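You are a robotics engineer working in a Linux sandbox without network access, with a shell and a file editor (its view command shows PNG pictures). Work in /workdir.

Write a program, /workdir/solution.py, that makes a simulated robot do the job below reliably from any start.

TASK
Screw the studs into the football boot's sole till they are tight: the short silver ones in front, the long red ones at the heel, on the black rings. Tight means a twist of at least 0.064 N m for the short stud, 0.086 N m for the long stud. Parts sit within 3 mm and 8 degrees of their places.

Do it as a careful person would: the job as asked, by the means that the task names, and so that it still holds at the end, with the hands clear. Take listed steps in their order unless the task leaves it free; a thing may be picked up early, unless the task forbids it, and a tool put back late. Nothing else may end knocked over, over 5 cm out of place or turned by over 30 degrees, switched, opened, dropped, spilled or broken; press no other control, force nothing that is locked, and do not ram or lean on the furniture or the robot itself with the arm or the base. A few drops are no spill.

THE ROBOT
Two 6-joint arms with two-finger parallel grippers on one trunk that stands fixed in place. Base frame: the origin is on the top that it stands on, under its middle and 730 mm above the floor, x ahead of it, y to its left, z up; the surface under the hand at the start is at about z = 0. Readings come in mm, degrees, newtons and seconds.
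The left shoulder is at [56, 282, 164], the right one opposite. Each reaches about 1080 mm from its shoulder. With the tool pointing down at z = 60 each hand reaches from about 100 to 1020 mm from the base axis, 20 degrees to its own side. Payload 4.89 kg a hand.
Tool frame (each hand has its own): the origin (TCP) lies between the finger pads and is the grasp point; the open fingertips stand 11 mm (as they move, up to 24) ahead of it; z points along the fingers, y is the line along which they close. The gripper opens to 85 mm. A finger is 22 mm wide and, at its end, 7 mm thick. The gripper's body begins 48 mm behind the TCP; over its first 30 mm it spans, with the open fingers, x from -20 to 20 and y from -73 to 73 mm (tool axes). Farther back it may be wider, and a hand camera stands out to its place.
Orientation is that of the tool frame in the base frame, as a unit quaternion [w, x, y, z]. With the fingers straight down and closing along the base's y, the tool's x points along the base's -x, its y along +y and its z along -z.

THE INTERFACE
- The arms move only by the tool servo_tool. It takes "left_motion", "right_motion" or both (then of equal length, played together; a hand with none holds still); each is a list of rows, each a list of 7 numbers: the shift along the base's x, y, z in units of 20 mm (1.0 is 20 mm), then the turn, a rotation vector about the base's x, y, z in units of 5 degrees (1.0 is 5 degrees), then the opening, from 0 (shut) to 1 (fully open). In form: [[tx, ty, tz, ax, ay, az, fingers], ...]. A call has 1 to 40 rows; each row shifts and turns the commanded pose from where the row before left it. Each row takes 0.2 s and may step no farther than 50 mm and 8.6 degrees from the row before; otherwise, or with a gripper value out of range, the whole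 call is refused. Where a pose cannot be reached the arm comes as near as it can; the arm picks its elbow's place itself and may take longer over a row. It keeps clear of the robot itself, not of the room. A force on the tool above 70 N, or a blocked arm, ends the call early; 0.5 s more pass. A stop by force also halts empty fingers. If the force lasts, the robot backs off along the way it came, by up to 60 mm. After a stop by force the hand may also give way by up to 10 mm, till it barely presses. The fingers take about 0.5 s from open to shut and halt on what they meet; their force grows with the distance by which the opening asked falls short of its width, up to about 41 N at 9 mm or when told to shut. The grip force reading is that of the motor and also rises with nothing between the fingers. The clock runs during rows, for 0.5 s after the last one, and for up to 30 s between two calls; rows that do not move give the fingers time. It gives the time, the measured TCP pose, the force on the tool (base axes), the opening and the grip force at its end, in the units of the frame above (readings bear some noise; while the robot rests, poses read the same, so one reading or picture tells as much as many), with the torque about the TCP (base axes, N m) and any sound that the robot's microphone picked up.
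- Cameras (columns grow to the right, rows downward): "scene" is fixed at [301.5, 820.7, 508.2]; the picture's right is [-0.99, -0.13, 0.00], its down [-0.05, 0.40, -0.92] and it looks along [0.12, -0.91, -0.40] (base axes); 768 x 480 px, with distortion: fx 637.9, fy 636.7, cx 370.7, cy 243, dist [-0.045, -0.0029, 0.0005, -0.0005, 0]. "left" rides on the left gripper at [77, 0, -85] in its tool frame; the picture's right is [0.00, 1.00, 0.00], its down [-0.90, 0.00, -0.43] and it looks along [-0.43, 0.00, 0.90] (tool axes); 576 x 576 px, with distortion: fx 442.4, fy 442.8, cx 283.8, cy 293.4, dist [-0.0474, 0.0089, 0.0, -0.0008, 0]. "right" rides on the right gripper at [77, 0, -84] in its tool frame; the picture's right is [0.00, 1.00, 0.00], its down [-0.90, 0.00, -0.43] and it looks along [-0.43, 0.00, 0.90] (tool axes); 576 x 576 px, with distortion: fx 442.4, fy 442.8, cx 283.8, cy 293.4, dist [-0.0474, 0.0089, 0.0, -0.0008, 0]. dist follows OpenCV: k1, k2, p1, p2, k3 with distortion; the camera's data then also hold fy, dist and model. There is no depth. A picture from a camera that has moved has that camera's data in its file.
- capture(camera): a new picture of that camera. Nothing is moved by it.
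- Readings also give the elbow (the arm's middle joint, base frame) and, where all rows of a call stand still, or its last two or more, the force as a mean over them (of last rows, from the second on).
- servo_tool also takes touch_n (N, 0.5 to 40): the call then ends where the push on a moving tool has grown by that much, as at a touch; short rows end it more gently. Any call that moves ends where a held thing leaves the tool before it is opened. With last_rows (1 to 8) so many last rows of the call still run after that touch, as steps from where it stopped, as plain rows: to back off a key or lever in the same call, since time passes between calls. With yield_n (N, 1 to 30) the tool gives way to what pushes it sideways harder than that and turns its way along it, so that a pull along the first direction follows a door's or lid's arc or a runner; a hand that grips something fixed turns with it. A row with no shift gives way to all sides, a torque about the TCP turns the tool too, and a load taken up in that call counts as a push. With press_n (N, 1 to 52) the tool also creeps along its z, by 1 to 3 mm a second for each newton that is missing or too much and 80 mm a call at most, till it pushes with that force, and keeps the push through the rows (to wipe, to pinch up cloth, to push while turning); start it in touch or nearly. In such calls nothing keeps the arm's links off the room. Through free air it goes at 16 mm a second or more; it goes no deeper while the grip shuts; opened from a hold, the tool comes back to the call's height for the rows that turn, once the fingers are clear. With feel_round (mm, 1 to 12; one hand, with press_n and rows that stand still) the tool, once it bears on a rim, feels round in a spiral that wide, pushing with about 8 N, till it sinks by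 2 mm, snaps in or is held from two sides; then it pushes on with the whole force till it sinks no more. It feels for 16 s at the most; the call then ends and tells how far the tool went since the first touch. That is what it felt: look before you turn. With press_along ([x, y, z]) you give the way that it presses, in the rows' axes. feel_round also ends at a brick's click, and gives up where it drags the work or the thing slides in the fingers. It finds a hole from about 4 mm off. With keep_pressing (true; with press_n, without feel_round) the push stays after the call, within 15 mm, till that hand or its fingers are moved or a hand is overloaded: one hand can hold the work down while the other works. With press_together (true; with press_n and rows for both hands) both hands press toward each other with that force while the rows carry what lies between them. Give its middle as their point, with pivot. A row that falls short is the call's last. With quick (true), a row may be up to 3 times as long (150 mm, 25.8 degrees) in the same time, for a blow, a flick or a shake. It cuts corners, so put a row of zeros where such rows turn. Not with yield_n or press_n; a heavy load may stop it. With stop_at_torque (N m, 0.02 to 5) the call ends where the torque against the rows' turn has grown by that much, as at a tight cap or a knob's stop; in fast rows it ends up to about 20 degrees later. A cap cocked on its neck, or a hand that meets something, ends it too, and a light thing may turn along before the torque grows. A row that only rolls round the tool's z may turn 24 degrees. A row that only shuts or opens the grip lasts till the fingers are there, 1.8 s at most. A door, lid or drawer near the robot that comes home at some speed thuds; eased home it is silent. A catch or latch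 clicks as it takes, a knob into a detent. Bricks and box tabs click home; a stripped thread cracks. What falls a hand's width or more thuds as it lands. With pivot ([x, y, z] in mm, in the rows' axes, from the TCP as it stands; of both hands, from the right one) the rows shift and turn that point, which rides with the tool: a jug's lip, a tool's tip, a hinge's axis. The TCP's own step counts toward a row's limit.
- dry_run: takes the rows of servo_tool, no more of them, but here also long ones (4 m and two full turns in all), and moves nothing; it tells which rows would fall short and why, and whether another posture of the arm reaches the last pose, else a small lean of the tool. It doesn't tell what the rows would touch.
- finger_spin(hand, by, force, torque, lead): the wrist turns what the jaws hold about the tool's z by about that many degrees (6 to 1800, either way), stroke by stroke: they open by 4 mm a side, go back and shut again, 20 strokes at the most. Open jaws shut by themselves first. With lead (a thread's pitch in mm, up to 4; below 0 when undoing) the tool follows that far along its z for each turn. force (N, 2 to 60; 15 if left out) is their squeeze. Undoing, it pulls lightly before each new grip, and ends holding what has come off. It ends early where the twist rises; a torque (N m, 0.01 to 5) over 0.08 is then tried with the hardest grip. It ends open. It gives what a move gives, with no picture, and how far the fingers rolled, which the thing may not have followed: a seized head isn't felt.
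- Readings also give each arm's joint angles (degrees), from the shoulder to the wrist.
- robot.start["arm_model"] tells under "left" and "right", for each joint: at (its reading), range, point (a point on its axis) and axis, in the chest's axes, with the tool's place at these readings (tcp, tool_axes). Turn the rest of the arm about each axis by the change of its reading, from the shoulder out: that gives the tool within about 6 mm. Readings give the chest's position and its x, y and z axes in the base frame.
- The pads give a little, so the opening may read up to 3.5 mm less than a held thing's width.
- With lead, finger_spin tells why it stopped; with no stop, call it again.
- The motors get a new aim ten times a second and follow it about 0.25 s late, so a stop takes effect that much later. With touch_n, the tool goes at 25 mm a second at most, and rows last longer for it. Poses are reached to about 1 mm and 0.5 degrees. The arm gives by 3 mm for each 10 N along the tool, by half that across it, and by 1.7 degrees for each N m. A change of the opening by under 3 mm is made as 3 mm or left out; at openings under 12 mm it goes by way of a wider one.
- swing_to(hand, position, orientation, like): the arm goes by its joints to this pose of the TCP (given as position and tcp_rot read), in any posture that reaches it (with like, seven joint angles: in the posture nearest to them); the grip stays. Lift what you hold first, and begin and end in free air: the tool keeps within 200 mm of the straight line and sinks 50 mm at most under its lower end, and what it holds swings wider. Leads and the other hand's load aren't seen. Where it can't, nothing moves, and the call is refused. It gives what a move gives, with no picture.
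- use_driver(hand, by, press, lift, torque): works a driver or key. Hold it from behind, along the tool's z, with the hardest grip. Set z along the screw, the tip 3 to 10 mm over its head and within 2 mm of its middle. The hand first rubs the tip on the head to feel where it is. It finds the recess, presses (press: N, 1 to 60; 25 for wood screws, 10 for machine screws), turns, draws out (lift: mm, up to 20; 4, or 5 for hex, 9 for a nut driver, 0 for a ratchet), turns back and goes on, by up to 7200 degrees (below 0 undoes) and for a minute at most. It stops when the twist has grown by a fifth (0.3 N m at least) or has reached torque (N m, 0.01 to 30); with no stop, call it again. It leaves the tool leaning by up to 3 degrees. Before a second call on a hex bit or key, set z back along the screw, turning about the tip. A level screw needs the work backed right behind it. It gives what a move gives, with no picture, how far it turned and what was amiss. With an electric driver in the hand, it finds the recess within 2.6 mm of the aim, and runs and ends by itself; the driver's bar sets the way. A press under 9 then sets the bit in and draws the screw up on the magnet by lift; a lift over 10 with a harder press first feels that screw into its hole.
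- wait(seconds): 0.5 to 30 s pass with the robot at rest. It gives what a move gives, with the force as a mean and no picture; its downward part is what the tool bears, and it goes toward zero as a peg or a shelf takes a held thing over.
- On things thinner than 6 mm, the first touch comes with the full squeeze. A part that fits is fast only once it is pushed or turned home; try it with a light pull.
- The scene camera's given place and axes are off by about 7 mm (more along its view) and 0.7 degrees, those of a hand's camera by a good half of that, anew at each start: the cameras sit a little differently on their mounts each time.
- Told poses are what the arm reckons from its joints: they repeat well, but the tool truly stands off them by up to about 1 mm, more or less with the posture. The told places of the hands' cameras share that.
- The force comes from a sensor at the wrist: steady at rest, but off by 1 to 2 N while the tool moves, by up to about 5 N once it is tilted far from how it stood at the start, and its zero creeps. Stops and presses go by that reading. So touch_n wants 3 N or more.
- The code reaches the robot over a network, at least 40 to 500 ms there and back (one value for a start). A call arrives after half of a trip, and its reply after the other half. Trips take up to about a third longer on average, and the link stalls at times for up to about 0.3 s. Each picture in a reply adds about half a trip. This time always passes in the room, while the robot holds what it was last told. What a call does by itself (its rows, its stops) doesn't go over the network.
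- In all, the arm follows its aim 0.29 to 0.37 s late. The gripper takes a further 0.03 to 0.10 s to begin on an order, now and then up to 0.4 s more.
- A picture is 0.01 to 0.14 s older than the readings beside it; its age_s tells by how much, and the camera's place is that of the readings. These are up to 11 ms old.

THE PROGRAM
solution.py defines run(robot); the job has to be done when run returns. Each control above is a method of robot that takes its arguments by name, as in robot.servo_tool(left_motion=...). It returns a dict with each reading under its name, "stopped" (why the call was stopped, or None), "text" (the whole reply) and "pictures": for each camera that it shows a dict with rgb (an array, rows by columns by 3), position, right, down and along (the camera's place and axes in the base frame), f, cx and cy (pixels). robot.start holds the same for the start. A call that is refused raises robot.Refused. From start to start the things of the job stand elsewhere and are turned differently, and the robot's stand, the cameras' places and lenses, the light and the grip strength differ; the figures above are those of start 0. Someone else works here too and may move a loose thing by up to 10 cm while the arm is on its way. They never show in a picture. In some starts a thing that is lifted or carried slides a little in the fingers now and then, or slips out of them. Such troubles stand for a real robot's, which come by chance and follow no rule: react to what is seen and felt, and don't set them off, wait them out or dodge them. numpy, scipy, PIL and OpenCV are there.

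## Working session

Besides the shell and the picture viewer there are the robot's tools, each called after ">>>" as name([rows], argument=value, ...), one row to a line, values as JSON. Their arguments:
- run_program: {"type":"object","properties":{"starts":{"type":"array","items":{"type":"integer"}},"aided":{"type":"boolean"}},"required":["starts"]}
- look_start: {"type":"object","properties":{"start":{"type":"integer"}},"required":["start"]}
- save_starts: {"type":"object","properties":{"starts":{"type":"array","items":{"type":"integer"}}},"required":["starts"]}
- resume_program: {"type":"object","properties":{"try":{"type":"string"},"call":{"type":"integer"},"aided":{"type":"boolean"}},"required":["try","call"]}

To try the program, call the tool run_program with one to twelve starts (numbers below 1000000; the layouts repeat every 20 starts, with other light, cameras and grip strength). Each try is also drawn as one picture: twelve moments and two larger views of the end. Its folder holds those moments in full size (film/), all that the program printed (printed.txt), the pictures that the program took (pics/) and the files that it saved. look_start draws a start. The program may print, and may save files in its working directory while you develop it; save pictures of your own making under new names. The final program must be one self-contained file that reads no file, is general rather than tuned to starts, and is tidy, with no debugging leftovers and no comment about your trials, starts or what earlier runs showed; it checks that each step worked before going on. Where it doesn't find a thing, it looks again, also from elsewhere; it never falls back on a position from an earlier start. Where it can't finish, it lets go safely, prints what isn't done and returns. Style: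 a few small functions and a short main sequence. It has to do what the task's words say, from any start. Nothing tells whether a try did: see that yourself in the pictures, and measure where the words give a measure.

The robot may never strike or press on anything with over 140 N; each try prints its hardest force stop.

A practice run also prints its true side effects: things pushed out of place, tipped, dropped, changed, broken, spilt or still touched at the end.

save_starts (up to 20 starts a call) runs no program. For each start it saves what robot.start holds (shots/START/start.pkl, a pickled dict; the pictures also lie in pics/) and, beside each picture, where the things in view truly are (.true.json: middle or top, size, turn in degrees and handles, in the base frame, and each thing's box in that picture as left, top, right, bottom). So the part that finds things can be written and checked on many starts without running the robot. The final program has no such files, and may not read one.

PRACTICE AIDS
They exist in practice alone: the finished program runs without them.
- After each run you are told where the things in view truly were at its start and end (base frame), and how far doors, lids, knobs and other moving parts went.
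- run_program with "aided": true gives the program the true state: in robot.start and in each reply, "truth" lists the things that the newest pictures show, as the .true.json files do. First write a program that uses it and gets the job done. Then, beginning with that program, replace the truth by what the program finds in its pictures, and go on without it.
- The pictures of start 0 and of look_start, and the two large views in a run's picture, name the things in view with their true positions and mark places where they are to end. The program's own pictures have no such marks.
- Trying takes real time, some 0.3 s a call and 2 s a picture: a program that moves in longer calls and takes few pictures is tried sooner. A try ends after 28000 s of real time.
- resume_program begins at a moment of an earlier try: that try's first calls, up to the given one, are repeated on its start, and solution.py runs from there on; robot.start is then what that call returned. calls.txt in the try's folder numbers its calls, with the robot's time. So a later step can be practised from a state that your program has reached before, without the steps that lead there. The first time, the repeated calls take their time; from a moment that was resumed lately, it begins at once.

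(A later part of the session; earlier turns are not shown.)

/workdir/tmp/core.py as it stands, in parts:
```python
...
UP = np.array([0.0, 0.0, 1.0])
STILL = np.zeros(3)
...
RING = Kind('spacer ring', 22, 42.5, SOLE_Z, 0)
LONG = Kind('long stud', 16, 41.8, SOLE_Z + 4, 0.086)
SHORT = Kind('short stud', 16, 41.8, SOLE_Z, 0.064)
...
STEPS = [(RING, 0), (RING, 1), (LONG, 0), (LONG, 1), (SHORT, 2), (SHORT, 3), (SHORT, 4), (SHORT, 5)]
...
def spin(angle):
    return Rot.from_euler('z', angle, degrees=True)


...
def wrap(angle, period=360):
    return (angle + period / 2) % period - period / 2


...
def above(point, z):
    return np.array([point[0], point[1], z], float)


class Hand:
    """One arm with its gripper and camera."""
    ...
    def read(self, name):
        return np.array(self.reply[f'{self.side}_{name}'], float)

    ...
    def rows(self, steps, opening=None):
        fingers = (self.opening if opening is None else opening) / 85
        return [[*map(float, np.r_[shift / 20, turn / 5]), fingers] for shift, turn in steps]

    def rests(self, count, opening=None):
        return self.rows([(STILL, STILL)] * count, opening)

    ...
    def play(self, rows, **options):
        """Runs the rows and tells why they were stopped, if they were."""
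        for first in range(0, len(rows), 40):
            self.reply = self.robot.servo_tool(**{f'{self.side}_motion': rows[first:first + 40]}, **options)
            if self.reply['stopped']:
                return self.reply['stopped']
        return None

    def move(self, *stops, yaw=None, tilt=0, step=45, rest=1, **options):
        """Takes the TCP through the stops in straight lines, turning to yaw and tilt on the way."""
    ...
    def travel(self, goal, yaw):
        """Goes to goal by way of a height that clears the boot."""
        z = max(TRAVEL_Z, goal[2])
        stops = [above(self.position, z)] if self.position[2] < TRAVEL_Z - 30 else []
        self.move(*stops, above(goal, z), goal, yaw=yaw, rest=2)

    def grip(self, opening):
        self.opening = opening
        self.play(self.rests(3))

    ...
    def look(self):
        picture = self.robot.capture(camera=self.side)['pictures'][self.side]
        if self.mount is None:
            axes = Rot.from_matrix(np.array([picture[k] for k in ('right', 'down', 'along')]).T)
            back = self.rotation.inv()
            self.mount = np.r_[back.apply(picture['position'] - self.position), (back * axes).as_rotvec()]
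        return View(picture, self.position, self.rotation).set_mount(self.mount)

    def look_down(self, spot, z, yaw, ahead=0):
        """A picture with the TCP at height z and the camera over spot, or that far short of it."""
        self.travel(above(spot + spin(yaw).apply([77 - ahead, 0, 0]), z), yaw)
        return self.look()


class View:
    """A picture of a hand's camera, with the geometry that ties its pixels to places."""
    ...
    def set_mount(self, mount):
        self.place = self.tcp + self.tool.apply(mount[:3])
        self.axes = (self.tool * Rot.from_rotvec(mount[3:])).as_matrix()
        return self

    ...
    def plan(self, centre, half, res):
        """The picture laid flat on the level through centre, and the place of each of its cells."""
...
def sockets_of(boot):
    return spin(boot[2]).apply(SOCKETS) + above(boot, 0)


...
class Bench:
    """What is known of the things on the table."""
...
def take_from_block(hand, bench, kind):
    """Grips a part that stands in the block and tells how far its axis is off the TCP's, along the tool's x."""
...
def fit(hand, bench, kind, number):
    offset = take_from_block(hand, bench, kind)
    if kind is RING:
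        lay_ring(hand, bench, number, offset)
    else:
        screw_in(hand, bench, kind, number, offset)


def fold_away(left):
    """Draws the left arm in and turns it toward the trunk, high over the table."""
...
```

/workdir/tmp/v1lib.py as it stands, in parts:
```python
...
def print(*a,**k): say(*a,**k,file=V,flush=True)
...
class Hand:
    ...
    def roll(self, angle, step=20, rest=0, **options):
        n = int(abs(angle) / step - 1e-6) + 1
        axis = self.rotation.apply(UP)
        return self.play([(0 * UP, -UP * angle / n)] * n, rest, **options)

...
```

```bash
cd /workdir; for s in 80 81 82 83 84 85 86 87 88 89 90 91; do echo -n "== $s "; grep -h "LOOK.*aim" runs/018_start$s/verbose.txt | sed 's/.*\[.\(s\|l\)[a-z ]*\[/[/; s/ tilt.*//' | awk '{gsub(/[][]/," "); printf "%.0f ", $3}'; grep -h "^caught\|^snug" runs/018_start$s/verbose.txt | sed 's/caught -> True/C/; s/caught -> False/c!/; s/snug -> True/S/; s/snug -> False/s!/' | tr '\n' ' '; grep -h "snug<" runs/018_start$s/verbose.txt | sed 's/.*Tz //; s/ op.*//' | sort -n | tail -1; done; grep "stop_at\|snug\|settle<screw" runs/018_start88/verbose.txt | grep -B4 -A10 -m1 "stopped" | cut -c1-160;  grep -A4 "^aim" runs/018_start89/verbose.txt | tail -24 | cut -c1-160
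```

```text
== 80 14 16 20 22 22 22 23 22 C s! S C S C s! S C S C S C S 0.26
== 81 16 16 19 19 22 22 22 21 C S C s! S C S C S C s! S C s! S 0.35
== 82 16 17 21 20 22 22 22 22 C S C S C S C s! S C S C S 0.34
== 83 16 16 24 23 22 24 22 22 C S C S C s! S C S C S C S 0.34
== 84 17 16 20 20 21 22 21 21 C S C S C S C S C S C S 0.53
== 85 17 17 20 20 22 22 22 22 C S C S C S C S C S C s! S 0.25
== 86 15 14 22 19 24 24 22 21 C S C S C S C S C S C S 0.45
== 87 17 16 22 20 21 22 21 22 C S C S C S C S C S C S 0.47
== 88 15 16 23 20 22 22 23 22 C s! S C S C s! S C S C s! S C s! S 0.36
== 89 16 17 20 20 21 22 22 21 C S C S C S C s! S C S C S 0.43
== 90 17 17 20 20 22 22 23 21 C S C S C S C S C S C S 0.34
== 91 15 16 20 20 21 21 20 22 C S C S C S C s! S C S C S 0.34
  #73 t132.6 screw_in<fit n13 {'stop_at_torque': 0.06} [235.9, 135.4, 142.1] y-106.0 p0.1 F[0.3, -0.7, -0.2] Tz -0.02 op 15.9 35.8 j6 165.2 
  #75 t141.8 screw_in<fit n13 {'stop_at_torque': 0.06} [235.9, 135.4, 142.3] y-106.0 p0.0 F[-0.1, -0.7, 0.8] Tz 0.0 op 15.9 35.6 j6 165.3 
  #77 t151.9 screw_in<fit n13 {'stop_at_torque': 0.06} [235.9, 135.4, 142.0] y-105.8 p0.1 F[0.4, -0.1, 0.1] Tz -0.03 op 15.9 35.6 j6 165.0 
  #79 t161.8 screw_in<fit n13 {'stop_at_torque': 0.06} [235.9, 135.4, 142.7] y-106.0 p0.1 F[0.7, 3.9, 0.6] Tz 0.02 op 15.9 36.1 j6 165.3 
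  #81 t173.2 screw_in<fit n26 {'stop_at_torque': 0.06} [235.8, 135.3, 142.4] y-18.5 p-0.1 F[-0.1, -0.4, 1.0] Tz -0.02 op 15.9 36.3 j6 77.7 ['stopped in row 20 (
  #82 t174.6 snug<screw_in<fit n3  [235.8, 135.3, 142.4] y-22.4 p-0.1 F[0.1, -0.1, 0.5] Tz -0.03 op 15.9 35.8 j6 81.5 
  #83 t176.0 snug<screw_in<fit n3  [235.8, 135.3, 142.4] y-26.3 p-0.2 F[0.2, 0.2, 0.4] Tz 0.01 op 15.9 36.0 j6 85.5 
  #84 t177.4 snug<screw_in<fit n3  [235.8, 135.3, 142.4] y-30.4 p-0.1 F[0.2, -0.2, 0.3] Tz 0.0 op 15.9 36.1 j6 89.6 
  #85 t178.9 snug<screw_in<fit n3  [235.8, 135.3, 142.4] y-34.3 p-0.2 F[-0.1, -0.3, 0.6] Tz -0.02 op 15.9 35.7 j6 93.5 
  #86 t180.3 snug<screw_in<fit n3  [235.8, 135.3, 142.3] y-38.4 p-0.1 F[0.5, -0.5, 0.3] Tz -0.01 op 15.9 35.7 j6 97.5 
  #87 t181.8 snug<screw_in<fit n3  [235.8, 135.3, 142.3] y-42.5 p-0.1 F[0.0, -0.9, 0.4] Tz -0.01 op 15.9 35.5 j6 101.6 
  #88 t183.2 snug<screw_in<fit n3  [235.8, 135.3, 142.3] y-46.4 p-0.1 F[0.0, -0.6, 0.9] Tz -0.01 op 15.9 36.2 j6 105.6 
  #89 t184.6 snug<screw_in<fit n3  [235.8, 135.4, 142.3] y-50.3 p-0.1 F[0.2, -0.7, 0.9] Tz -0.02 op 15.9 35.2 j6 109.5 
  #90 t186.0 snug<screw_in<fit n3  [235.8, 135.4, 142.3] y-54.5 p-0.1 F[0.2, -0.1, 0.3] Tz -0.01 op 15.9 35.9 j6 113.7 
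snug -> False
--
aim -> [308.54 210.33 112. ]
  #139 t337.6 start_thread<screw_in<fit n7 {'press_n': 5} [308.6, 209.9, 146.5] y63.3 p0.1 F[-0.7, 0.7, 0.7] Tz 0.01 op 16.0 41.0 j6 -6.3 
  #140 t341.0 start_thread<screw_in<fit n13 {'press_n': 4} [309.6, 211.7, 142.2] y-108.0 p0.5 F[0.8, 5.5, 3.0] Tz 0.03 op 16.0 40.9 j6 165.0 
  #141 t342.5 caught<start_thread<screw_in n4  [309.2, 211.4, 142.5] y-108.6 p0.6 F[2.2, 8.8, -5.4] Tz 0.03 op 16.0 40.1 j6 165.5 
caught -> True
--
aim -> [258.5 182.24 112. ]
  #176 t453.4 start_thread<screw_in<fit n7 {'press_n': 5} [259.2, 182.8, 146.9] y60.3 p0.2 F[-0.8, -0.5, 1.6] Tz 0.03 op 16.0 40.3 j6 -0.8 
  #177 t456.6 start_thread<screw_in<fit n12 {'press_n': 4} [258.0, 181.7, 142.3] y-106.0 p-0.2 F[-2.0, -5.3, 2.1] Tz 0.04 op 16.0 40.4 j6 165.6 
  #178 t458.2 caught<start_thread<screw_in n4  [258.1, 181.7, 142.4] y-105.9 p-0.2 F[-1.2, -3.1, -6.6] Tz 0.02 op 16.0 40.7 j6 165.4 
caught -> True
--
aim -> [330.64 160.34 112. ]
  #227 t588.0 start_thread<screw_in<fit n7 {'press_n': 5} [330.1, 160.0, 143.1] y60.5 p0.1 F[-0.8, -0.8, 2.0] Tz 0.02 op 16.0 40.8 j6 -7.5 
  #228 t591.4 start_thread<screw_in<fit n13 {'press_n': 4} [330.9, 161.0, 142.5] y-112.2 p-0.0 F[-1.2, 3.5, 2.8] Tz 0.03 op 16.0 41.1 j6 165.2 
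  #229 t593.0 caught<start_thread<screw_in n4  [330.7, 161.0, 142.5] y-112.0 p-0.1 F[3.2, 4.0, -5.7] Tz 0.02 op 16.0 40.6 j6 165.0 
caught -> True
--
aim -> [281.49 132.92 112. ]
  #266 t702.5 start_thread<screw_in<fit n7 {'press_n': 5} [281.1, 132.5, 148.2] y58.9 p-0.0 F[-0.2, 0.2, 2.0] Tz 0.0 op 16.0 40.8 j6 -3.7 
  #267 t705.8 start_thread<screw_in<fit n13 {'press_n': 4} [281.4, 133.0, 142.8] y-110.0 p-0.1 F[-0.2, -0.5, 3.4] Tz 0.02 op 16.0 40.8 j6 165.1 
  #268 t707.4 caught<start_thread<screw_in n4  [281.4, 133.0, 142.8] y-110.0 p-0.1 F[0.7, 0.9, -8.8] Tz -0.01 op 16.0 40.7 j6 165.2 
caught -> True
```

```bash
cd /workdir; cp tmp/core.py tmp/core_v2.py; for s in 80 82 84 86 87 89; do grep -h -A1 "stopped in.*torque" runs/018_start$s/verbose.txt | grep -o "Tz [-0-9.]*" | awk '{printf "%s%s", $2, (NR%2?"/":"  ")}'; echo; done
cat > tmp/probe4.py <<'EOF'


def _run(robot):
    fold_away(Hand(robot, 'left'))
    hand = Hand(robot, 'right')
    hand.move(above(hand.position, 350), [330, -100, 330], yaw=0)
    bench = Bench(hand)
    LOG.clear()
    rng = np.random.default_rng(int(bench.boot[0] * 7 + bench.boot[1]))
    site = above(bench.block, 0) + [0, -170, 0]
    for i, (kind, number) in enumerate(STEPS):
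        take_from_block(hand, bench, kind)
        if i in (3, 6, 7):
            hand.travel(site + [(-70, 0, 70)[(3, 6, 7).index(i)], 0, 80], rng.uniform(0, 100))
            hand.move(above(hand.position, 55), tilt=rng.uniform(15, 50))
            hand.grip(30)
            hand.move(above(hand.position, 190))
        else:
            hand.move(above(hand.position, 190))
            d = above(sockets_of(bench.boot)[number], 190) - hand.position
            n = int(np.linalg.norm(d) / 45) + 1; k = rng.integers(0, n + 2)
            hand.play(hand.rows([(d / n, STILL)] * min(k, n)) + hand.rests(max(0, k - n)) + hand.rows([(d / n, STILL)] * max(0, n - k), kind.width + 5) + hand.rests(3, kind.width + 5))
    LOG.clear()
    hand.opening = 85
    mid = (bench.boot + bench.block) / 2
    seen = {}
    def survey(spot):
        hand.look_down(spot, 300, 90)
    for dx, dy in [(-110, -400), (110, -400), (110, -150), (-110, -150), (-110, 100), (110, 100), (110, 300), (-110, 300)]:
        survey(above(mid, 0) + [dx, dy, 0])
        for t in LOG[-1]['truth']:
            if t['name'] in ('short stud', 'long stud', 'spacer ring') and all(np.linalg.norm(t['centre'] - np.array(k)) > 4 for k in seen):
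                seen[tuple(t['centre'])] = t
    def close(p, z, way):
        hand.travel(above(p, z), hand.yaw)
        for w in way:
            hand.move(above(p, z), yaw=hand.yaw + hand.wrist - w, rest=2)
            hand.look(); LOG[-1]['part'] = t; LOG[-1]['z'] = z
    way = [-120, 0, 120]
    for p, t in seen.items():
        if not (130 < p[0] < bench.boot[0] + 190 and -450 < p[1] < 400): continue
        q = np.array(p) + rng.uniform(-4, 4, 3)
        close(q, 190 if p[2] > 100 else 165, way); way = way[::-1]
        if p[1] < bench.block[1] - 110:
            close(q, 85, way); way = way[::-1]
    LOG[0]['boot'], LOG[0]['block'] = bench.boot, bench.block
EOF
cat tmp/core.py tmp/debug.py tmp/probe4.py > solution.py
```

```text
-0.03/-0.01  -0.15/0.07  -0.07/0.04  0.02/0.01  -0.09/0.01  -0.1/0.01  -0.09/0.06  -0.08/0.06  
-0.12/0.11  -0.09/0.09  -0.09/0.02  0.02/-0.01  -0.06/0.04  -0.04/0.07  -0.06/0.06  
-0.09/0.09  -0.14/0.13  -0.08/0.09  -0.07/0.08  -0.09/0.07  -0.07/0.05  
-0.09/0.1  -0.09/0.06  -0.03/0.08  -0.07/0.08  -0.08/0.11  -0.08/0.11  
-0.1/0.09  -0.06/0.09  -0.12/0.07  -0.07/0.04  -0.09/0.09  -0.06/0.11  
-0.09/0.06  -0.1/0.11  -0.08/0.09  0.01/0.01  -0.06/0.08  -0.08/0.09  -0.08/0.03  
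```

>>> run_program(starts=[92,93,94,95,96,97,98], aided=true)

```text
start 92: the program ran to its end; ended at 337 s after 199 calls; force stops 0; side effects: none; picture: runs/019_start92/film.png
truly, at the start (base frame, mm): boot cradle middle [262.0, 195.0, 58.0], turned 94.0 degrees; spacer ring middle [321.0, -166.0, 26.0], turned -90.0 degrees; spacer ring middle [369.0, -166.0, 26.0], turned -90.0 degrees; short stud middle [321.0, -36.0, 20.0], turned -90.0 degrees; short stud middle [369.0, -36.0, 20.0], turned -90.0 degrees; short stud middle [321.0, -80.0, 20.0], turned -90.0 degrees; short stud middle [369.0, -80.0, 20.0], turned -90.0 degrees; long stud middle [321.0, -124.0, 22.0], turned -90.0 degrees; long stud middle [369.0, -124.0, 22.0], turned -90.0 degrees; boot stud leaflet middle [706.0, 69.0, 133.0], turned -103.0 degrees; stud block middle [345.0, -100.0, 14.0], turned -90.0 degrees
truly, at the end (base frame, mm): boot cradle middle [262.0, 195.0, 58.0], turned 94.0 degrees; spacer ring middle [323.0, 18.0, 2.0], turned -89.0 degrees; short stud middle [289.0, 219.0, 121.0], turned -98.0 degrees; short stud middle [244.0, 179.0, 120.0], turned 117.0 degrees; short stud middle [300.0, -286.0, 8.0], turned -12.0 degrees; short stud middle [440.0, -252.0, 8.0], turned 29.0 degrees; long stud middle [279.0, -283.0, 8.0], turned -31.0 degrees; long stud middle [387.0, -151.0, 24.0], turned -64.0 degrees; stud block middle [345.0, -100.0, 14.0], turned -90.0 degrees; boot stud leaflet middle [706.0, 69.0, 133.0], turned -103.0 degrees

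start 93: the program ran to its end; ended at 399 s after 192 calls; force stops 0; side effects: none; picture: runs/019_start93/film.png
truly, at the start (base frame, mm): boot cradle middle [409.0, 211.0, 58.0], turned 73.0 degrees; spacer ring middle [321.0, -166.0, 26.0], turned -90.0 degrees; spacer ring middle [369.0, -166.0, 26.0], turned -90.0 degrees; short stud middle [321.0, -36.0, 20.0], turned -90.0 degrees; short stud middle [369.0, -36.0, 20.0], turned -90.0 degrees; short stud middle [321.0, -80.0, 20.0], turned -90.0 degrees; short stud middle [369.0, -80.0, 20.0], turned -90.0 degrees; long stud middle [321.0, -124.0, 22.0], turned -90.0 degrees; long stud middle [369.0, -124.0, 22.0], turned -90.0 degrees; boot stud leaflet middle [695.0, 33.0, 133.0], turned -98.0 degrees; pink t-shirt middle [699.0, 463.0, 46.0], its own corners (two of the hem, then the upper outer ends) [[797.0, 421.0, 2.0], [765.0, 439.0, 2.0], [796.0, 503.0, 31.0], [794.0, 489.0, 4.0]], the middle of its top edge [640.0, 485.0, 79.0], 12% lying open
truly, at the end (base frame, mm): boot cradle middle [409.0, 211.0, 58.0], turned 73.0 degrees; spacer ring middle [332.0, 39.0, 2.0], turned 32.0 degrees; spacer ring middle [452.0, -157.0, 2.0], turned -145.0 degrees; short stud middle [611.0, 240.0, 8.0], turned 23.0 degrees; short stud middle [445.0, -254.0, 8.0], turned 29.0 degrees; short stud middle [338.0, -277.0, 8.0], turned 82.0 degrees; long stud middle [318.0, -267.0, 8.0], turned 4.0 degrees; long stud middle [388.0, -137.0, 24.0], turned -123.0 degrees; stud block middle [345.0, -100.0, 14.0], turned -90.0 degrees; boot stud leaflet middle [695.0, 33.0, 133.0], turned -98.0 degrees

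start 94: the program ran to its end; ended at 400 s after 199 calls; force stops 0; side effects: none; picture: runs/019_start94/film.png
truly, at the start (base frame, mm): boot cradle middle [368.0, 183.0, 58.0], turned -158.0 degrees; spacer ring middle [321.0, -166.0, 26.0], turned -90.0 degrees; spacer ring middle [369.0, -166.0, 26.0], turned -90.0 degrees; short stud middle [321.0, -36.0, 20.0], turned -90.0 degrees; short stud middle [369.0, -36.0, 20.0], turned -90.0 degrees; short stud middle [321.0, -80.0, 20.0], turned -90.0 degrees; short stud middle [369.0, -80.0, 20.0], turned -90.0 degrees; long stud middle [321.0, -124.0, 22.0], turned -90.0 degrees; long stud middle [369.0, -124.0, 22.0], turned -90.0 degrees; pink t-shirt middle [699.0, 463.0, 46.0], its own corners (two of the hem, then the upper outer ends) [[797.0, 421.0, 2.0], [765.0, 439.0, 2.0], [796.0, 503.0, 31.0], [794.0, 489.0, 4.0]], the middle of its top edge [640.0, 485.0, 79.0], 12% lying open; boot stud leaflet middle [696.0, 81.0, 133.0], turned -104.0 degrees; stud block middle [345.0, -100.0, 14.0], turned -90.0 degrees
truly, at the end (base frame, mm): boot cradle middle [368.0, 183.0, 58.0], turned -158.0 degrees; spacer ring middle [541.0, -76.0, 2.0], turned -117.0 degrees; short stud middle [352.0, -246.0, 8.0], turned -22.0 degrees; short stud middle [364.0, 150.0, 120.0], turned -90.0 degrees; short stud middle [397.0, -262.0, 8.0], turned 142.0 degrees; long stud middle [270.0, -267.0, 8.0], turned 69.0 degrees; stud block middle [344.0, -100.0, 14.0], turned -90.0 degrees

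start 95: the program ran to its end; ended at 438 s after 201 calls; force stops 0; side effects: none; picture: runs/019_start95/film.png
truly, at the start (base frame, mm): boot cradle middle [256.0, 76.0, 58.0], turned -3.0 degrees; spacer ring middle [221.0, -216.0, 26.0], turned -90.0 degrees; spacer ring middle [269.0, -216.0, 26.0], turned -90.0 degrees; short stud middle [221.0, -86.0, 20.0], turned -90.0 degrees; short stud middle [269.0, -86.0, 20.0], turned -90.0 degrees; short stud middle [221.0, -130.0, 20.0], turned -90.0 degrees; short stud middle [269.0, -130.0, 20.0], turned -90.0 degrees; long stud middle [221.0, -174.0, 22.0], turned -90.0 degrees; long stud middle [269.0, -174.0, 22.0], turned -90.0 degrees; boot stud leaflet middle [548.0, -35.0, 133.0], turned -101.0 degrees; pink t-shirt middle [599.0, 414.0, 46.0], its own corners (two of the hem, then the upper outer ends) [[697.0, 371.0, 2.0], [665.0, 390.0, 2.0], [695.0, 453.0, 31.0], [694.0, 440.0, 4.0]], the middle of its top edge [540.0, 435.0, 79.0], 12% lying open
truly, at the end (base frame, mm): short stud middle [251.0, -311.0, 9.0], turned 36.0 degrees; short stud middle [353.0, -305.0, 8.0], turned 14.0 degrees; stud block middle [245.0, -150.0, 14.0], turned -90.0 degrees

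start 96: the program crashed; ended at 264 s after 138 calls; force stops 0; side effects: none; picture: runs/019_start96/film.png
truly, at the start (base frame, mm): boot cradle middle [370.0, 110.0, 58.0], turned 112.0 degrees; spacer ring middle [321.0, -216.0, 26.0], turned -90.0 degrees; spacer ring middle [369.0, -216.0, 26.0], turned -90.0 degrees; short stud middle [321.0, -86.0, 20.0], turned -90.0 degrees; short stud middle [369.0, -86.0, 20.0], turned -90.0 degrees; short stud middle [321.0, -130.0, 20.0], turned -90.0 degrees; short stud middle [369.0, -130.0, 20.0], turned -90.0 degrees; long stud middle [321.0, -174.0, 22.0], turned -90.0 degrees; long stud middle [369.0, -174.0, 22.0], turned -90.0 degrees; boot stud leaflet middle [662.0, -28.0, 133.0], turned -91.0 degrees; stud block middle [345.0, -150.0, 14.0], turned -90.0 degrees; pink t-shirt middle [699.0, 413.0, 46.0], its own corners (two of the hem, then the upper outer ends) [[797.0, 371.0, 2.0], [765.0, 389.0, 2.0], [796.0, 453.0, 31.0], [794.0, 439.0, 4.0]], the middle of its top edge [640.0, 435.0, 79.0], 12% lying open
truly, at the end (base frame, mm): boot cradle middle [370.0, 110.0, 58.0], turned 112.0 degrees; spacer ring middle [365.0, -54.0, 2.0], turned 86.0 degrees; spacer ring middle [392.0, -121.0, 18.0], turned -90.0 degrees; short stud middle [321.0, -86.0, 20.0], turned -90.0 degrees; short stud middle [335.0, -1.0, 8.0], turned -177.0 degrees; short stud middle [321.0, -130.0, 20.0], turned -90.0 degrees; short stud middle [258.0, -41.0, 8.0], turned -56.0 degrees; long stud middle [270.0, -366.0, 8.0], turned 149.0 degrees; long stud middle [354.0, -148.0, 24.0], turned 116.0 degrees; stud block middle [345.0, -150.0, 14.0], turned -90.0 degrees; boot stud leaflet middle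 [662.0, -28.0, 133.0], turned -91.0 degrees
Traceback (most recent call last):
  File "solution.py", line 572, in run
    try: _run(Spy(robot))
         ~~~~^^^^^^^^^^^^
  File "solution.py", line 585, in _run
    take_from_block(hand, bench, kind)
    ~~~~~~~~~~~~~~~^^^^^^^^^^^^^^^^^^^
  File "solution.py", line 562, in wrapped
    try: r = f(*a, **k)
             ~^^^^^^^^^
  File "solution.py", line 400, in take_from_block
    raise Trouble(f'no {kind.name} could be taken')
<run_path>.Trouble: no short stud could be taken

start 97: the program crashed; ended at 205 s after 106 calls; force stops 0; side effects: none; picture: runs/019_start97/film.png
truly, at the start (base frame, mm): boot cradle middle [306.0, 270.0, 58.0], turned -115.0 degrees; spacer ring middle [271.0, -166.0, 26.0], turned -90.0 degrees; spacer ring middle [319.0, -166.0, 26.0], turned -90.0 degrees; short stud middle [271.0, -36.0, 20.0], turned -90.0 degrees; short stud middle [319.0, -36.0, 20.0], turned -90.0 degrees; short stud middle [271.0, -80.0, 20.0], turned -90.0 degrees; short stud middle [319.0, -80.0, 20.0], turned -90.0 degrees; long stud middle [271.0, -124.0, 22.0], turned -90.0 degrees; long stud middle [319.0, -124.0, 22.0], turned -90.0 degrees; boot stud leaflet middle [623.0, 53.0, 133.0], turned -73.0 degrees; pink t-shirt middle [649.0, 463.0, 46.0], its own corners (two of the hem, then the upper outer ends) [[747.0, 421.0, 2.0], [715.0, 440.0, 2.0], [746.0, 503.0, 31.0], [744.0, 489.0, 4.0]], the middle of its top edge [590.0, 485.0, 79.0], 12% lying open; stud block middle [295.0, -100.0, 14.0], turned -90.0 degrees
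truly, at the end (base frame, mm): boot cradle middle [306.0, 270.0, 58.0], turned -115.0 degrees; spacer ring middle [286.0, -66.0, 18.0], turned -89.0 degrees; spacer ring middle [325.0, 365.0, 114.0], turned -69.0 degrees; short stud middle [271.0, 262.0, 121.0], turned -92.0 degrees; short stud middle [323.0, 238.0, 121.0], turned -90.0 degrees; short stud middle [271.0, -80.0, 20.0], turned -89.0 degrees; short stud middle [315.0, -237.0, 8.0], turned 88.0 degrees; long stud middle [443.0, 346.0, 8.0], turned -107.0 degrees; long stud middle [216.0, -269.0, 8.0], turned 53.0 degrees; stud block middle [295.0, -100.0, 14.0], turned -90.0 degrees; boot stud leaflet middle [623.0, 53.0, 133.0], turned -73.0 degrees
Traceback (most recent call last):
  File "solution.py", line 572, in run
    try: _run(Spy(robot))
         ~~~~^^^^^^^^^^^^
  File "solution.py", line 585, in _run
    take_from_block(hand, bench, kind)
    ~~~~~~~~~~~~~~~^^^^^^^^^^^^^^^^^^^
  File "solution.py", line 562, in wrapped
    try: r = f(*a, **k)
             ~^^^^^^^^^
  File "solution.py", line 400, in take_from_block
    raise Trouble(f'no {kind.name} could be taken')
<run_path>.Trouble: no short stud could be taken

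start 98: the program ran to its end; ended at 349 s after 201 calls; force stops 0; side effects: none; picture: runs/019_start98/film.png
truly, at the start (base frame, mm): boot cradle middle [237.0, 183.0, 58.0], turned -13.0 degrees; spacer ring middle [265.0, -165.0, 26.0], turned -90.0 degrees; spacer ring middle [313.0, -165.0, 26.0], turned -90.0 degrees; short stud middle [264.0, -35.0, 20.0], turned -90.0 degrees; short stud middle [312.0, -35.0, 20.0], turned -90.0 degrees; short stud middle [264.0, -79.0, 20.0], turned -90.0 degrees; short stud middle [312.0, -79.0, 20.0], turned -90.0 degrees; long stud middle [264.0, -123.0, 22.0], turned -90.0 degrees; long stud middle [312.0, -123.0, 22.0], turned -90.0 degrees; boot stud leaflet middle [559.0, 75.0, 133.0], turned -97.0 degrees
truly, at the end (base frame, mm): boot cradle middle [237.0, 183.0, 58.0], turned -13.0 degrees; short stud middle [355.0, -229.0, 8.0], turned 111.0 degrees; short stud middle [235.0, 175.0, 120.0], turned 130.0 degrees; short stud middle [265.0, 206.0, 121.0], turned -90.0 degrees; short stud middle [249.0, -302.0, 10.0], turned -25.0 degrees; long stud middle [179.0, 216.0, 120.0], turned 31.0 degrees; long stud middle [209.0, -272.0, 8.0], turned 124.0 degrees; stud block middle [288.0, -99.0, 14.0], turned -90.0 degrees
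```

```bash
cd /workdir; cat > tmp/lib.py <<'EOF'
import pickle, sys, time, os
sys.path.insert(0, '/workdir/tmp')
from core import *
np.set_printoptions(precision=1, suppress=True, linewidth=200)
KINDS = {k.name: k for k in (RING, LONG, SHORT)}
def load(path):
    L = pickle.load(open(path, 'rb'))
    for l in L:
        P = dict(l['pic']); P['rgb'] = cv2.imdecode(P['rgb'], 1)
        l['view'] = View(P, l['p'], Rot.from_quat(l['q'])).set_mount(l['mount'])
    return L
def sheet(ims, cols, path='/workdir/tmp/a.png'):
    h, w = ims[0].shape[:2]
    W = np.zeros((h * -(-len(ims) // cols), w * cols, 3), np.uint8)
    for i, im in enumerate(ims): W[i // cols * h:i // cols * h + h, i % cols * w:i % cols * w + w] = np.clip(im if im.ndim == 3 else im[..., None], 0, 255)
    cv2.imwrite(path, W[..., ::-1])
def groups(L):
    G = [l for l in L if 'part' in l]
    return [G[i:i + 3] for i in range(0, len(G), 3)]
RUNS = [f'/workdir/runs/019_start{s}/log.pkl' for s in (92, 93, 94, 95, 98)]
EOF
cat > tmp/t5.py <<'EOF'
from lib import *
ims = []
for r in RUNS:
    for g in groups(load(r)):
        t = g[0]['part']
        if t['name'] != 'short stud': continue
        for l in g:
            im, _ = l['view'].plan(np.array(t['centre']), 22, 0.35)
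            im = im.copy(); cv2.putText(im, f"{r[23:25]} z{l['z']} t{t['tilt']}", (2, 12), 0, 0.4, (255, 255, 0)); ims.append(im)
sheet(ims, 12); print(len(ims))
EOF
cd tmp; python t5.py
```

```text
87
```

View /workdir/tmp/a.png

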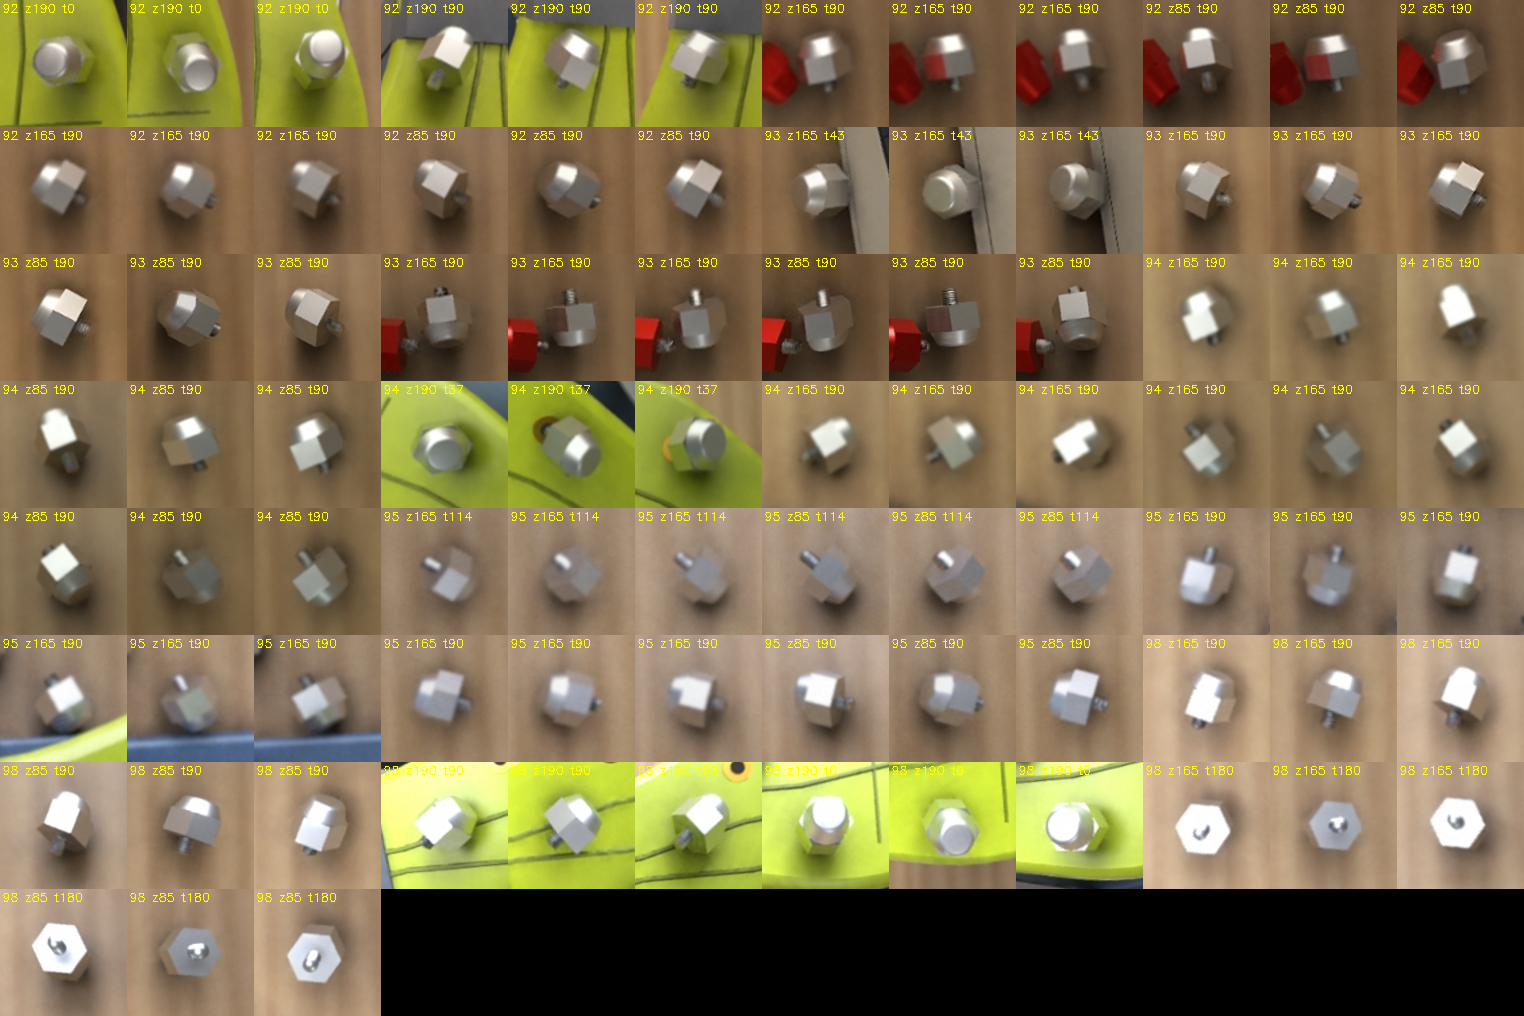

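```bash
cd /workdir; cat > tmp/loose.py <<'EOF'
from core import *
from scipy.optimize import differential_evolution

# Outlines from the foot to the top, as radius and height over the middle of the hexagon or ring.
PROFILES = {
    RING: [(6.3, -2), (11, -2), (11, 2), (6.3, 2), (6.3, -2)],
    LONG: [(0, -10.5), (2.2, -10.5), (2.2, -4.5), (8, -4.5), (8, 4.5), (7.5, 4.5), (4.5, 13.5), (0, 13.5)],
    SHORT: [(0, -10.5), (2.2, -10.5), (2.2, -4.5), (8, -4.5), (8, 4.5), (7.5, 4.5), (5, 9.5), (0, 9.5)]}


def oddness(flat, res):
    """How much each cell of a plan differs, other than by shade, from all that lies a part's length away (up to 1)."""
    flat = cv2.GaussianBlur(flat, (0, 0), 0.7)
    light = flat.sum(-1) + 30
    tint = (flat + 10) / light[..., None]
    odd = np.ones_like(light)
    for shift in spin(np.arange(0, 360, 20)[:, None]).apply([28 / res, 0, 0])[:, :2].astype(int):
        unlike = np.linalg.norm(tint - np.roll(tint, shift, (0, 1)), axis=-1) / 0.1
        odd = np.minimum(odd, unlike + 2 * np.maximum(np.log(light / np.roll(light, shift, (0, 1))) - 0.2, 0))
    return odd


def skin(kind):
    """Points all over a part, and their outward normals, as long as the area that each stands for."""
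    points, normals = [], []
    for (r0, z0), (r1, z1) in zip(PROFILES[kind], PROFILES[kind][1:]):
        count = int(np.hypot(r1 - r0, z1 - z0) / 1.5) + 1
        for share in (np.arange(count) + 0.5) / count:
            r, z = r0 + share * (r1 - r0), z0 + share * (z1 - z0)
            turns = np.arange(5, 360, 10 if r > 3 else 30)
            faces = turns - wrap(turns - 30, 60) if r == 8 else turns
            points.append(spin(turns[:, None]).apply([r, 0, 0]) / np.cos(np.radians(turns - faces))[:, None] + z * UP)
            normals.append(spin(faces[:, None]).apply([z1 - z0, 0, r0 - r1]) * 2 * np.pi * r / count / len(turns))
    return np.concatenate(points), np.concatenate(normals)


def pose_in(views, kind, spot, debug=None):
    """The middle and rotation with which a part near spot best explains the views, and how well it does (up to 1)."""
    res, half = 0.4, 60
    plans = [view.plan(spot, half, res) for view in views]
    odds = [oddness(flat, res) * (np.linalg.norm(cells - spot, axis=-1) < 30) for flat, cells in plans]
    points, normals = skin(kind)
    areas = np.linalg.norm(normals, axis=1)

    def misfit(x):
        turn = Rot.from_euler('ZYZ', x[3:].T, degrees=True).as_matrix()
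        places = points @ turn.transpose(0, 2, 1) + x[:3].T[:, None]
        facing = normals @ turn.transpose(0, 2, 1) / areas[:, None]
        total = 0
        for view, odd in zip(views, odds):
            rays = view.place - places
            rays /= np.linalg.norm(rays, axis=-1, keepdims=True)
            cosine = np.maximum((rays * facing).sum(-1), 0)
            own = rays @ turn
            reach = (np.clip(points[:, 2], -4.5, 4.5) - points[:, 2]) / (own[..., 2] + 1e-9)
            hidden = (reach > 0) & (np.linalg.norm(points[:, :2] + reach[..., None] * own[..., :2], axis=-1) < 8.5)
            shown = areas * cosine * ~hidden
            ink = np.clip(0.55 + 0.9 * (2 * cosine * facing[..., 2] - rays[..., 2]), 0.2, 1) if kind is SHORT else 1
            cell = (places + rays * (spot[2] - places[..., 2:]) / rays[..., 2:] - spot + half) / res
            seen = map_coordinates(odd, [cell[..., 1], cell[..., 0]], order=1)
            total += (shown * ink * seen).sum(1) / np.sqrt((shown * ink ** 2).sum(1) * (odd ** 2).sum() + 1) / res
        return -total / len(views)

    bounds = [*zip(spot - [14, 14, 20], spot + [14, 14, 20]), (-200, 200), (0, 180), (-35, 35)]
    best = differential_evolution(misfit, bounds, strategy='rand1bin', recombination=0.9, mutation=(0.3, 0.8), popsize=12, maxiter=120, tol=0.001, seed=0, polish=False, vectorized=True, updating='deferred')
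    if debug is not None: debug.update(odds=odds, plans=plans, x=best.x, nit=best.nit)
    return best.x[:3], Rot.from_euler('ZYZ', best.x[3:], degrees=True), -best.fun
EOF
cat > tmp/t6.py <<'EOF'
from lib import *
from loose import *
import loose
def draw(view, kind, middle, turn, centre):
    im, cells = view.plan(centre, 20, 0.32); im = np.ascontiguousarray(im.astype(np.uint8))
    def px(p):
        q = view.place + (p - view.place) * (centre[2] - view.place[2]) / (p[..., 2:] - view.place[2])
        return np.int32(np.round((q[..., :2] - centre[:2] + 20) / 0.32 * 8))
    for r, z in PROFILES[kind]:
        if r in (0, 7.5) or (r == 2.2 and z > -5): continue
        n = 6 if r == 8 else 20
        P = spin(np.arange(0, 360, 360 / n)[:, None]).apply([r / np.cos(np.pi / n), 0, 0]) + z * UP
        cv2.polylines(im, [px(turn.apply(P) + middle)], True, (0, 255, 255) if r == 2.2 else (255, 0, 255), 1, cv2.LINE_AA, 3)
    return im
if __name__ == '__main__':
    name = sys.argv[1]; ims = []; rng = np.random.default_rng(0)
    for r in RUNS:
        for g in groups(load(r)):
            t = g[0]['part']; kind = KINDS[t['name']]
            if not t['name'].startswith(name): continue
            c = np.array(t['centre']); d = {}; t0 = time.time()
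            m, R, q = pose_in([l['view'] for l in g], kind, c + rng.uniform(-5, 5, 3), d)
            e = m + R.apply(UP) * {RING: 0, LONG: 1.5, SHORT: -0.5}[kind] - c
            print(r[23:25], g[0]['z'], t['tilt'], '->', d['x'][3:], e, f"q{q:.2f} it{d['nit']} {time.time() - t0:.0f}s")
            ims += [draw(l['view'], kind, m, R, c) for l in g[:2]] + [cv2.resize(d['odds'][0][75:-75, 75:-75], (126, 126))[..., None].repeat(3, -1) * 255]
    sheet(ims, 12)
EOF
cd tmp; python t6.py short
```

```text
92 190 0 -> [109.5 167.3  18.7] [ 0.3 -1.   2.1] q0.79 it54 1s
92 190 90 -> [ 60.9 147.3  -4.9] [ 1.7 -2.2  0.7] q0.69 it87 2s
92 165 90 -> [-18.  144.8 -31.8] [-13.2   4.   -4. ] q0.60 it73 2s
92 85 90 -> [ -7.3 142.9 -21.8] [-9.9  2.8 -0. ] q0.52 it118 3s
92 165 90 -> [ 64.6 159.7 -21.6] [-1.1 -1.5 -0.8] q0.91 it49 1s
92 85 90 -> [ 73.9 159.  -21.7] [-1.  -1.3 -0.3] q0.86 it46 1s
93 165 43 -> [ 96.9 150.4 -14.6] [-3.2  0.6  0.3] q0.65 it94 2s
93 165 90 -> [ 80.6 163.3  -5.1] [-1.  -1.  -0.6] q0.91 it45 1s
93 85 90 -> [ 66.5 156.4 -25.1] [-0.5 -0.5 -0. ] q0.88 it46 1s
93 165 90 -> [-10.2 147.6  -0.9] [2.2 1.6 1. ] q0.56 it59 1s
93 85 90 -> [-26.  149.5   1.6] [1.5 1.2 1.4] q0.51 it59 1s
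94 165 90 -> [150.1 148.4  -1. ] [-2.  -0.9  1.5] q0.88 it67 2s
94 85 90 -> [110.6 152.4  -1. ] [-0.8 -0.9  0.9] q0.86 it52 1s
94 190 37 -> [ 85.6 172.  -10.2] [ 0.2  1.  -0.5] q0.72 it63 1s
94 165 90 -> [ 64.9 147.8  -0.2] [ 1.8  0.1 -0. ] q0.89 it63 1s
94 165 90 -> [152.9 147.3   3.7] [-0.6  2.4  1.5] q0.89 it77 2s
94 85 90 -> [150.8 149.9   1.3] [-0.1  2.1  0.5] q0.86 it64 2s
95 165 114 -> [136.7 147.9   4.4] [-0.2  2.1 -1.9] q0.85 it65 2s
95 85 114 -> [133.5 172.9   6.6] [ 2.7  0.1 -5.5] q0.84 it53 1s
95 165 90 -> [ 32.7 145.5   6.5] [0.4 2.4 1. ] q0.83 it77 2s
95 165 90 -> [ 90.2 139.8  -4.9] [1.2 4.6 0.9] q0.64 it76 2s
95 165 90 -> [ 68.5 149.4   4.7] [-1.1  0.1 -0.5] q0.91 it57 1s
95 85 90 -> [ 81.8 150.    2.1] [-1.1 -0.2 -0.1] q0.85 it56 1s
98 165 90 -> [-70.1  78.3 -33.3] [ 0.4 -0.   0.7] q0.91 it95 2s
98 85 90 -> [ 45.6 151.2  -5.6] [ 1.6 -1.  -0.7] q0.84 it55 1s
98 190 90 -> [127.4 172.1 -17.6] [ 0.8 -1.6 -0.7] q0.63 it90 2s
98 190 0 -> [ 41.3 169.6   4.8] [-0.8  0.4  0.5] q0.77 it45 1s
98 165 180 -> [-139.2  175.    17.5] [-0.5  0.1  0.4] q0.93 it49 1s
98 85 180 -> [155.  178.4   6.1] [-0.3 -0.   0.1] q0.91 it53 1s
```

View /workdir/tmp/a.png

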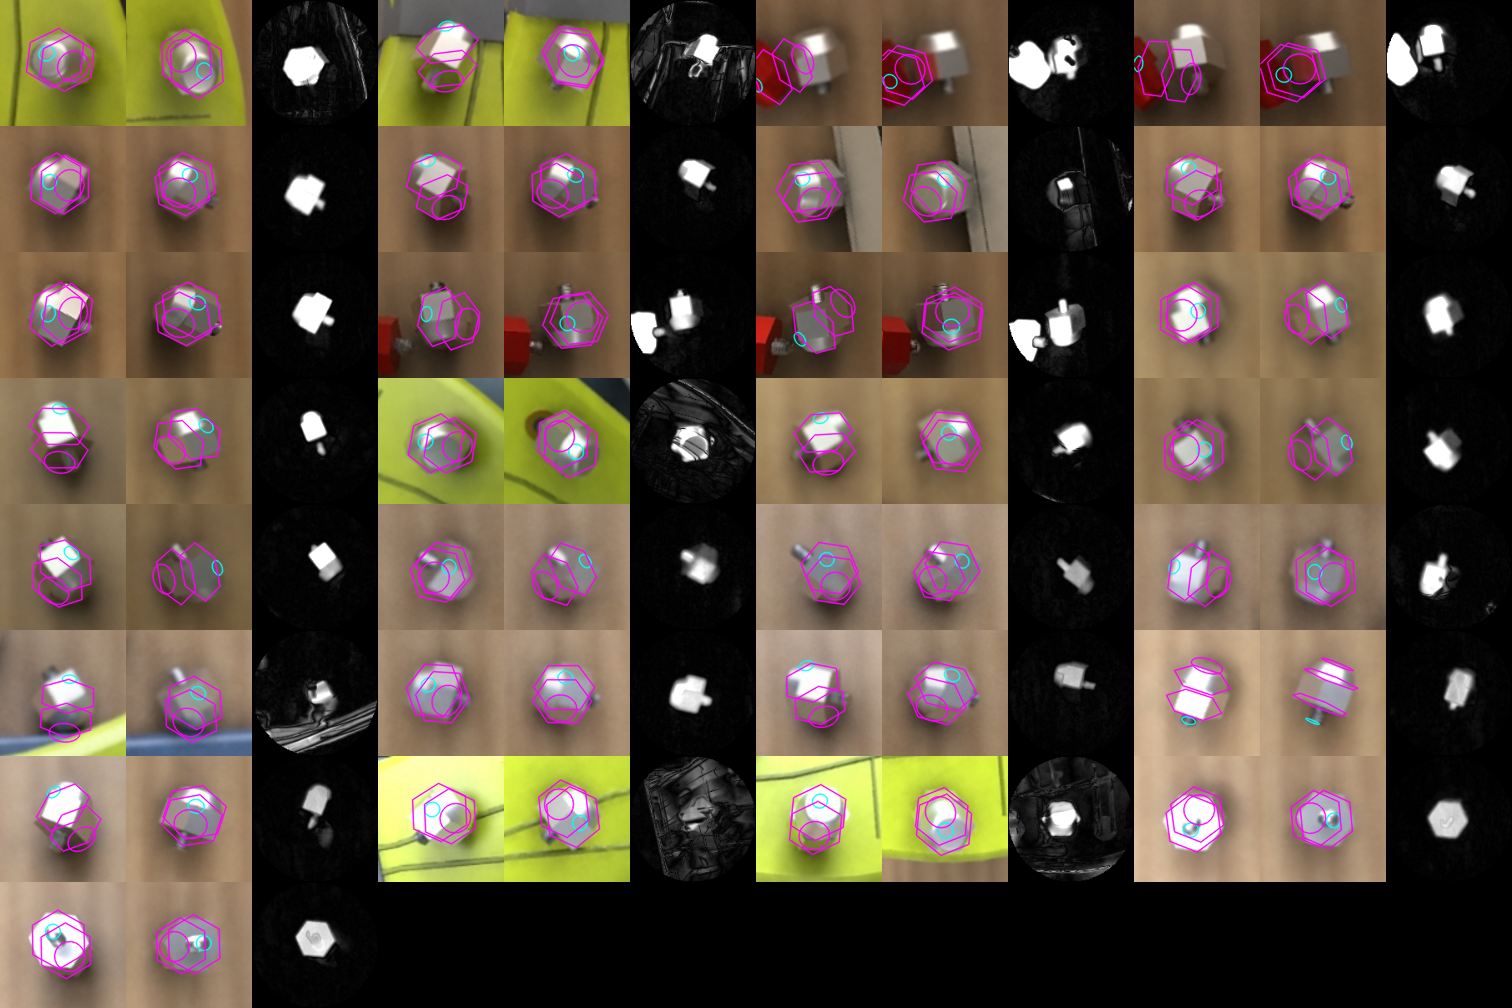

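```bash
cd /workdir/tmp; python - <<'EOF'
s = open('loose.py').read()
old = s[s.index("            own = rays @ turn"):s.index("            ink =")]
new = """            onward = points + np.multiply.outer([3, 6, 10], rays @ turn)
            hidden = np.hypot(onward[..., 0], onward[..., 1]) < np.interp(onward[..., 2], heights, radii)
            shown = areas * cosine * ~hidden.any(0)
"""
s = s.replace(old, new)
s = s.replace("""    areas = np.linalg.norm(normals, axis=1)
""", """    areas = np.linalg.norm(normals, axis=1)
    radii, heights = np.transpose(PROFILES[kind]) * [[kind is not RING], [1]]
""")
old = s[s.index("    bounds = "):s.index("    if debug is not")]
new = """    box = [*zip(spot - [14, 14, 20], spot + [14, 14, 20]), (-200, 200)]
    fits = [differential_evolution(misfit, box + [(tilt, tilt), (roll, roll)], strategy='rand1bin', recombination=0.9, mutation=(0.3, 0.8), popsize=12, maxiter=120, tol=0.001, seed=0, polish=False, vectorized=True, updating='deferred')
            for tilt, roll in [(0, 0), (40, 30), (90, 30), (110, 30), (180, 0)]]
    best = min(fits, key=lambda fit: fit.fun)
    if debug is not None: debug['all'] = np.array([-100 * f.fun for f in fits])
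"""
s = s.replace(old, new)
open('loose.py','w').write(s)
t = open('t6.py').read().replace("""f"q{q:.2f} it""", """d.get('all'), f"q{q:.2f} it""")
open('t6.py','w').write(t)
EOF
python t6.py short
```

```text
92 190 0 -> [-34. 180.   0.] [ 0.2 -1.2  1.5] [70.6 70.2 71.6 69.1 74.9] q0.75 it47 4s
92 190 90 -> [-66.6  90.   30. ] [ 0.1 -0.6 -0.7] [61.2 64.1 67.5 62.4 65.3] q0.67 it44 4s
92 165 90 -> [164.  40.  30.] [-12.6   3.2   0.7] [46.9 55.2 54.9 51.9 53.7] q0.55 it55 4s
92 85 90 -> [-194.5   40.    30. ] [-9.3  2.6 -1.4] [41.4 49.3 49.2 48.1 45.8] q0.49 it79 5s
92 165 90 -> [129.4 180.    0. ] [-1.5 -2.4 -1.1] [77.4 83.5 86.2 80.1 87.9] q0.88 it30 3s
92 85 90 -> [-148.9   90.    30. ] [ 0.5 -0.6 -0.8] [75.4 77.1 82.5 75.5 80.2] q0.82 it44 3s
93 165 43 -> [-101.4  110.    30. ] [-1.2  0.8  0.1] [57.8 57.9 58.6 59.2 57. ] q0.59 it74 5s
93 165 90 -> [136.9 180.    0. ] [-1.1 -1.6 -0.9] [77.2 83.1 85.4 79.2 87.5] q0.88 it32 2s
93 85 90 -> [-150.4   90.    30. ] [ 0.5  0.  -0.2] [77.6 79.  85.5 77.8 82. ] q0.86 it49 3s
93 165 90 -> [83.9 90.  30. ] [ 0.1 -0.4  0.2] [49.9 54.  57.6 52.9 53.8] q0.58 it49 3s
93 85 90 -> [85.4 90.  30. ] [-0.1 -0.4  0.1] [46.9 48.2 53.1 47.5 48.2] q0.53 it48 3s
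94 165 90 -> [-110.6   90.    30. ] [0.5 0.3 0.1] [76.5 81.5 87.1 80.  82.6] q0.87 it37 2s
94 85 90 -> [-110.4   90.    30. ] [0.2 0.  0.1] [76.9 79.  86.8 78.8 80.2] q0.87 it45 2s
94 190 37 -> [ 77.8 180.    0. ] [1.1 0.8 0.8] [63.  69.3 66.  63.7 69.6] q0.70 it99 4s
94 165 90 -> [-36.4  90.   30. ] [-0.6 -0.2 -0.8] [77.1 82.8 86.3 79.2 84.6] q0.86 it43 2s
94 165 90 -> [53.5 90.  30. ] [-0.3  0.4  0.7] [79.3 84.7 88.4 82.1 84.6] q0.88 it43 2s
94 85 90 -> [54.6 90.  30. ] [-0.1  0.3  0.3] [78.6 79.2 86.7 79.3 80.6] q0.87 it40 3s
95 165 114 -> [ 38.3 110.   30. ] [ 0.4  0.6 -1.3] [75.6 81.6 83.  85.6 81.6] q0.86 it45 3s
95 85 114 -> [ 41.8 110.   30. ] [ 0.6  0.1 -0.8] [75.1 78.6 80.  83.6 79.5] q0.84 it44 3s
95 165 90 -> [108.2  90.   30. ] [-0.9 -0.  -0.7] [71.9 77.9 84.4 77.2 76.7] q0.84 it41 2s
95 165 90 -> [-117.4  110.    30. ] [ 1.8  3.9 -0.2] [58.4 60.3 60.1 61.  59.6] q0.61 it40 3s
95 165 90 -> [-163.   90.   30.] [ 0.1 -0.2 -1.5] [77.6 84.8 87.  81.7 86.8] q0.87 it49 3s
95 85 90 -> [-163.3   90.    30. ] [ 0.5 -0.3 -0.4] [74.2 77.4 82.3 76.2 79.5] q0.82 it35 2s
98 165 90 -> [-70.8  90.   30. ] [0.2 0.8 0.2] [77.6 84.1 90.5 83.5 83.7] q0.91 it47 3s
98 85 90 -> [-70.2  90.   30. ] [ 0.3  0.5 -0.4] [75.  76.7 85.8 77.5 77.4] q0.86 it39 2s
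98 190 90 -> [-49.1  90.   30. ] [-0.1 -0.2 -1.1] [53.5 56.5 60.  55.8 58.5] q0.60 it45 3s
98 190 0 -> [-24.8 180.    0. ] [-0.8 -0.1 -0.2] [69.5 70.9 70.5 68.1 73.1] q0.73 it47 3s
98 165 180 -> [-26.7 180.    0. ] [-0.3  0.2  0.2] [76.1 81.9 79.6 76.1 91.4] q0.91 it34 3s
98 85 180 -> [145.9 180.    0. ] [-0.3 -0.   0.2] [75.6 77.7 77.1 74.2 88.4] q0.88 it34 2s
```

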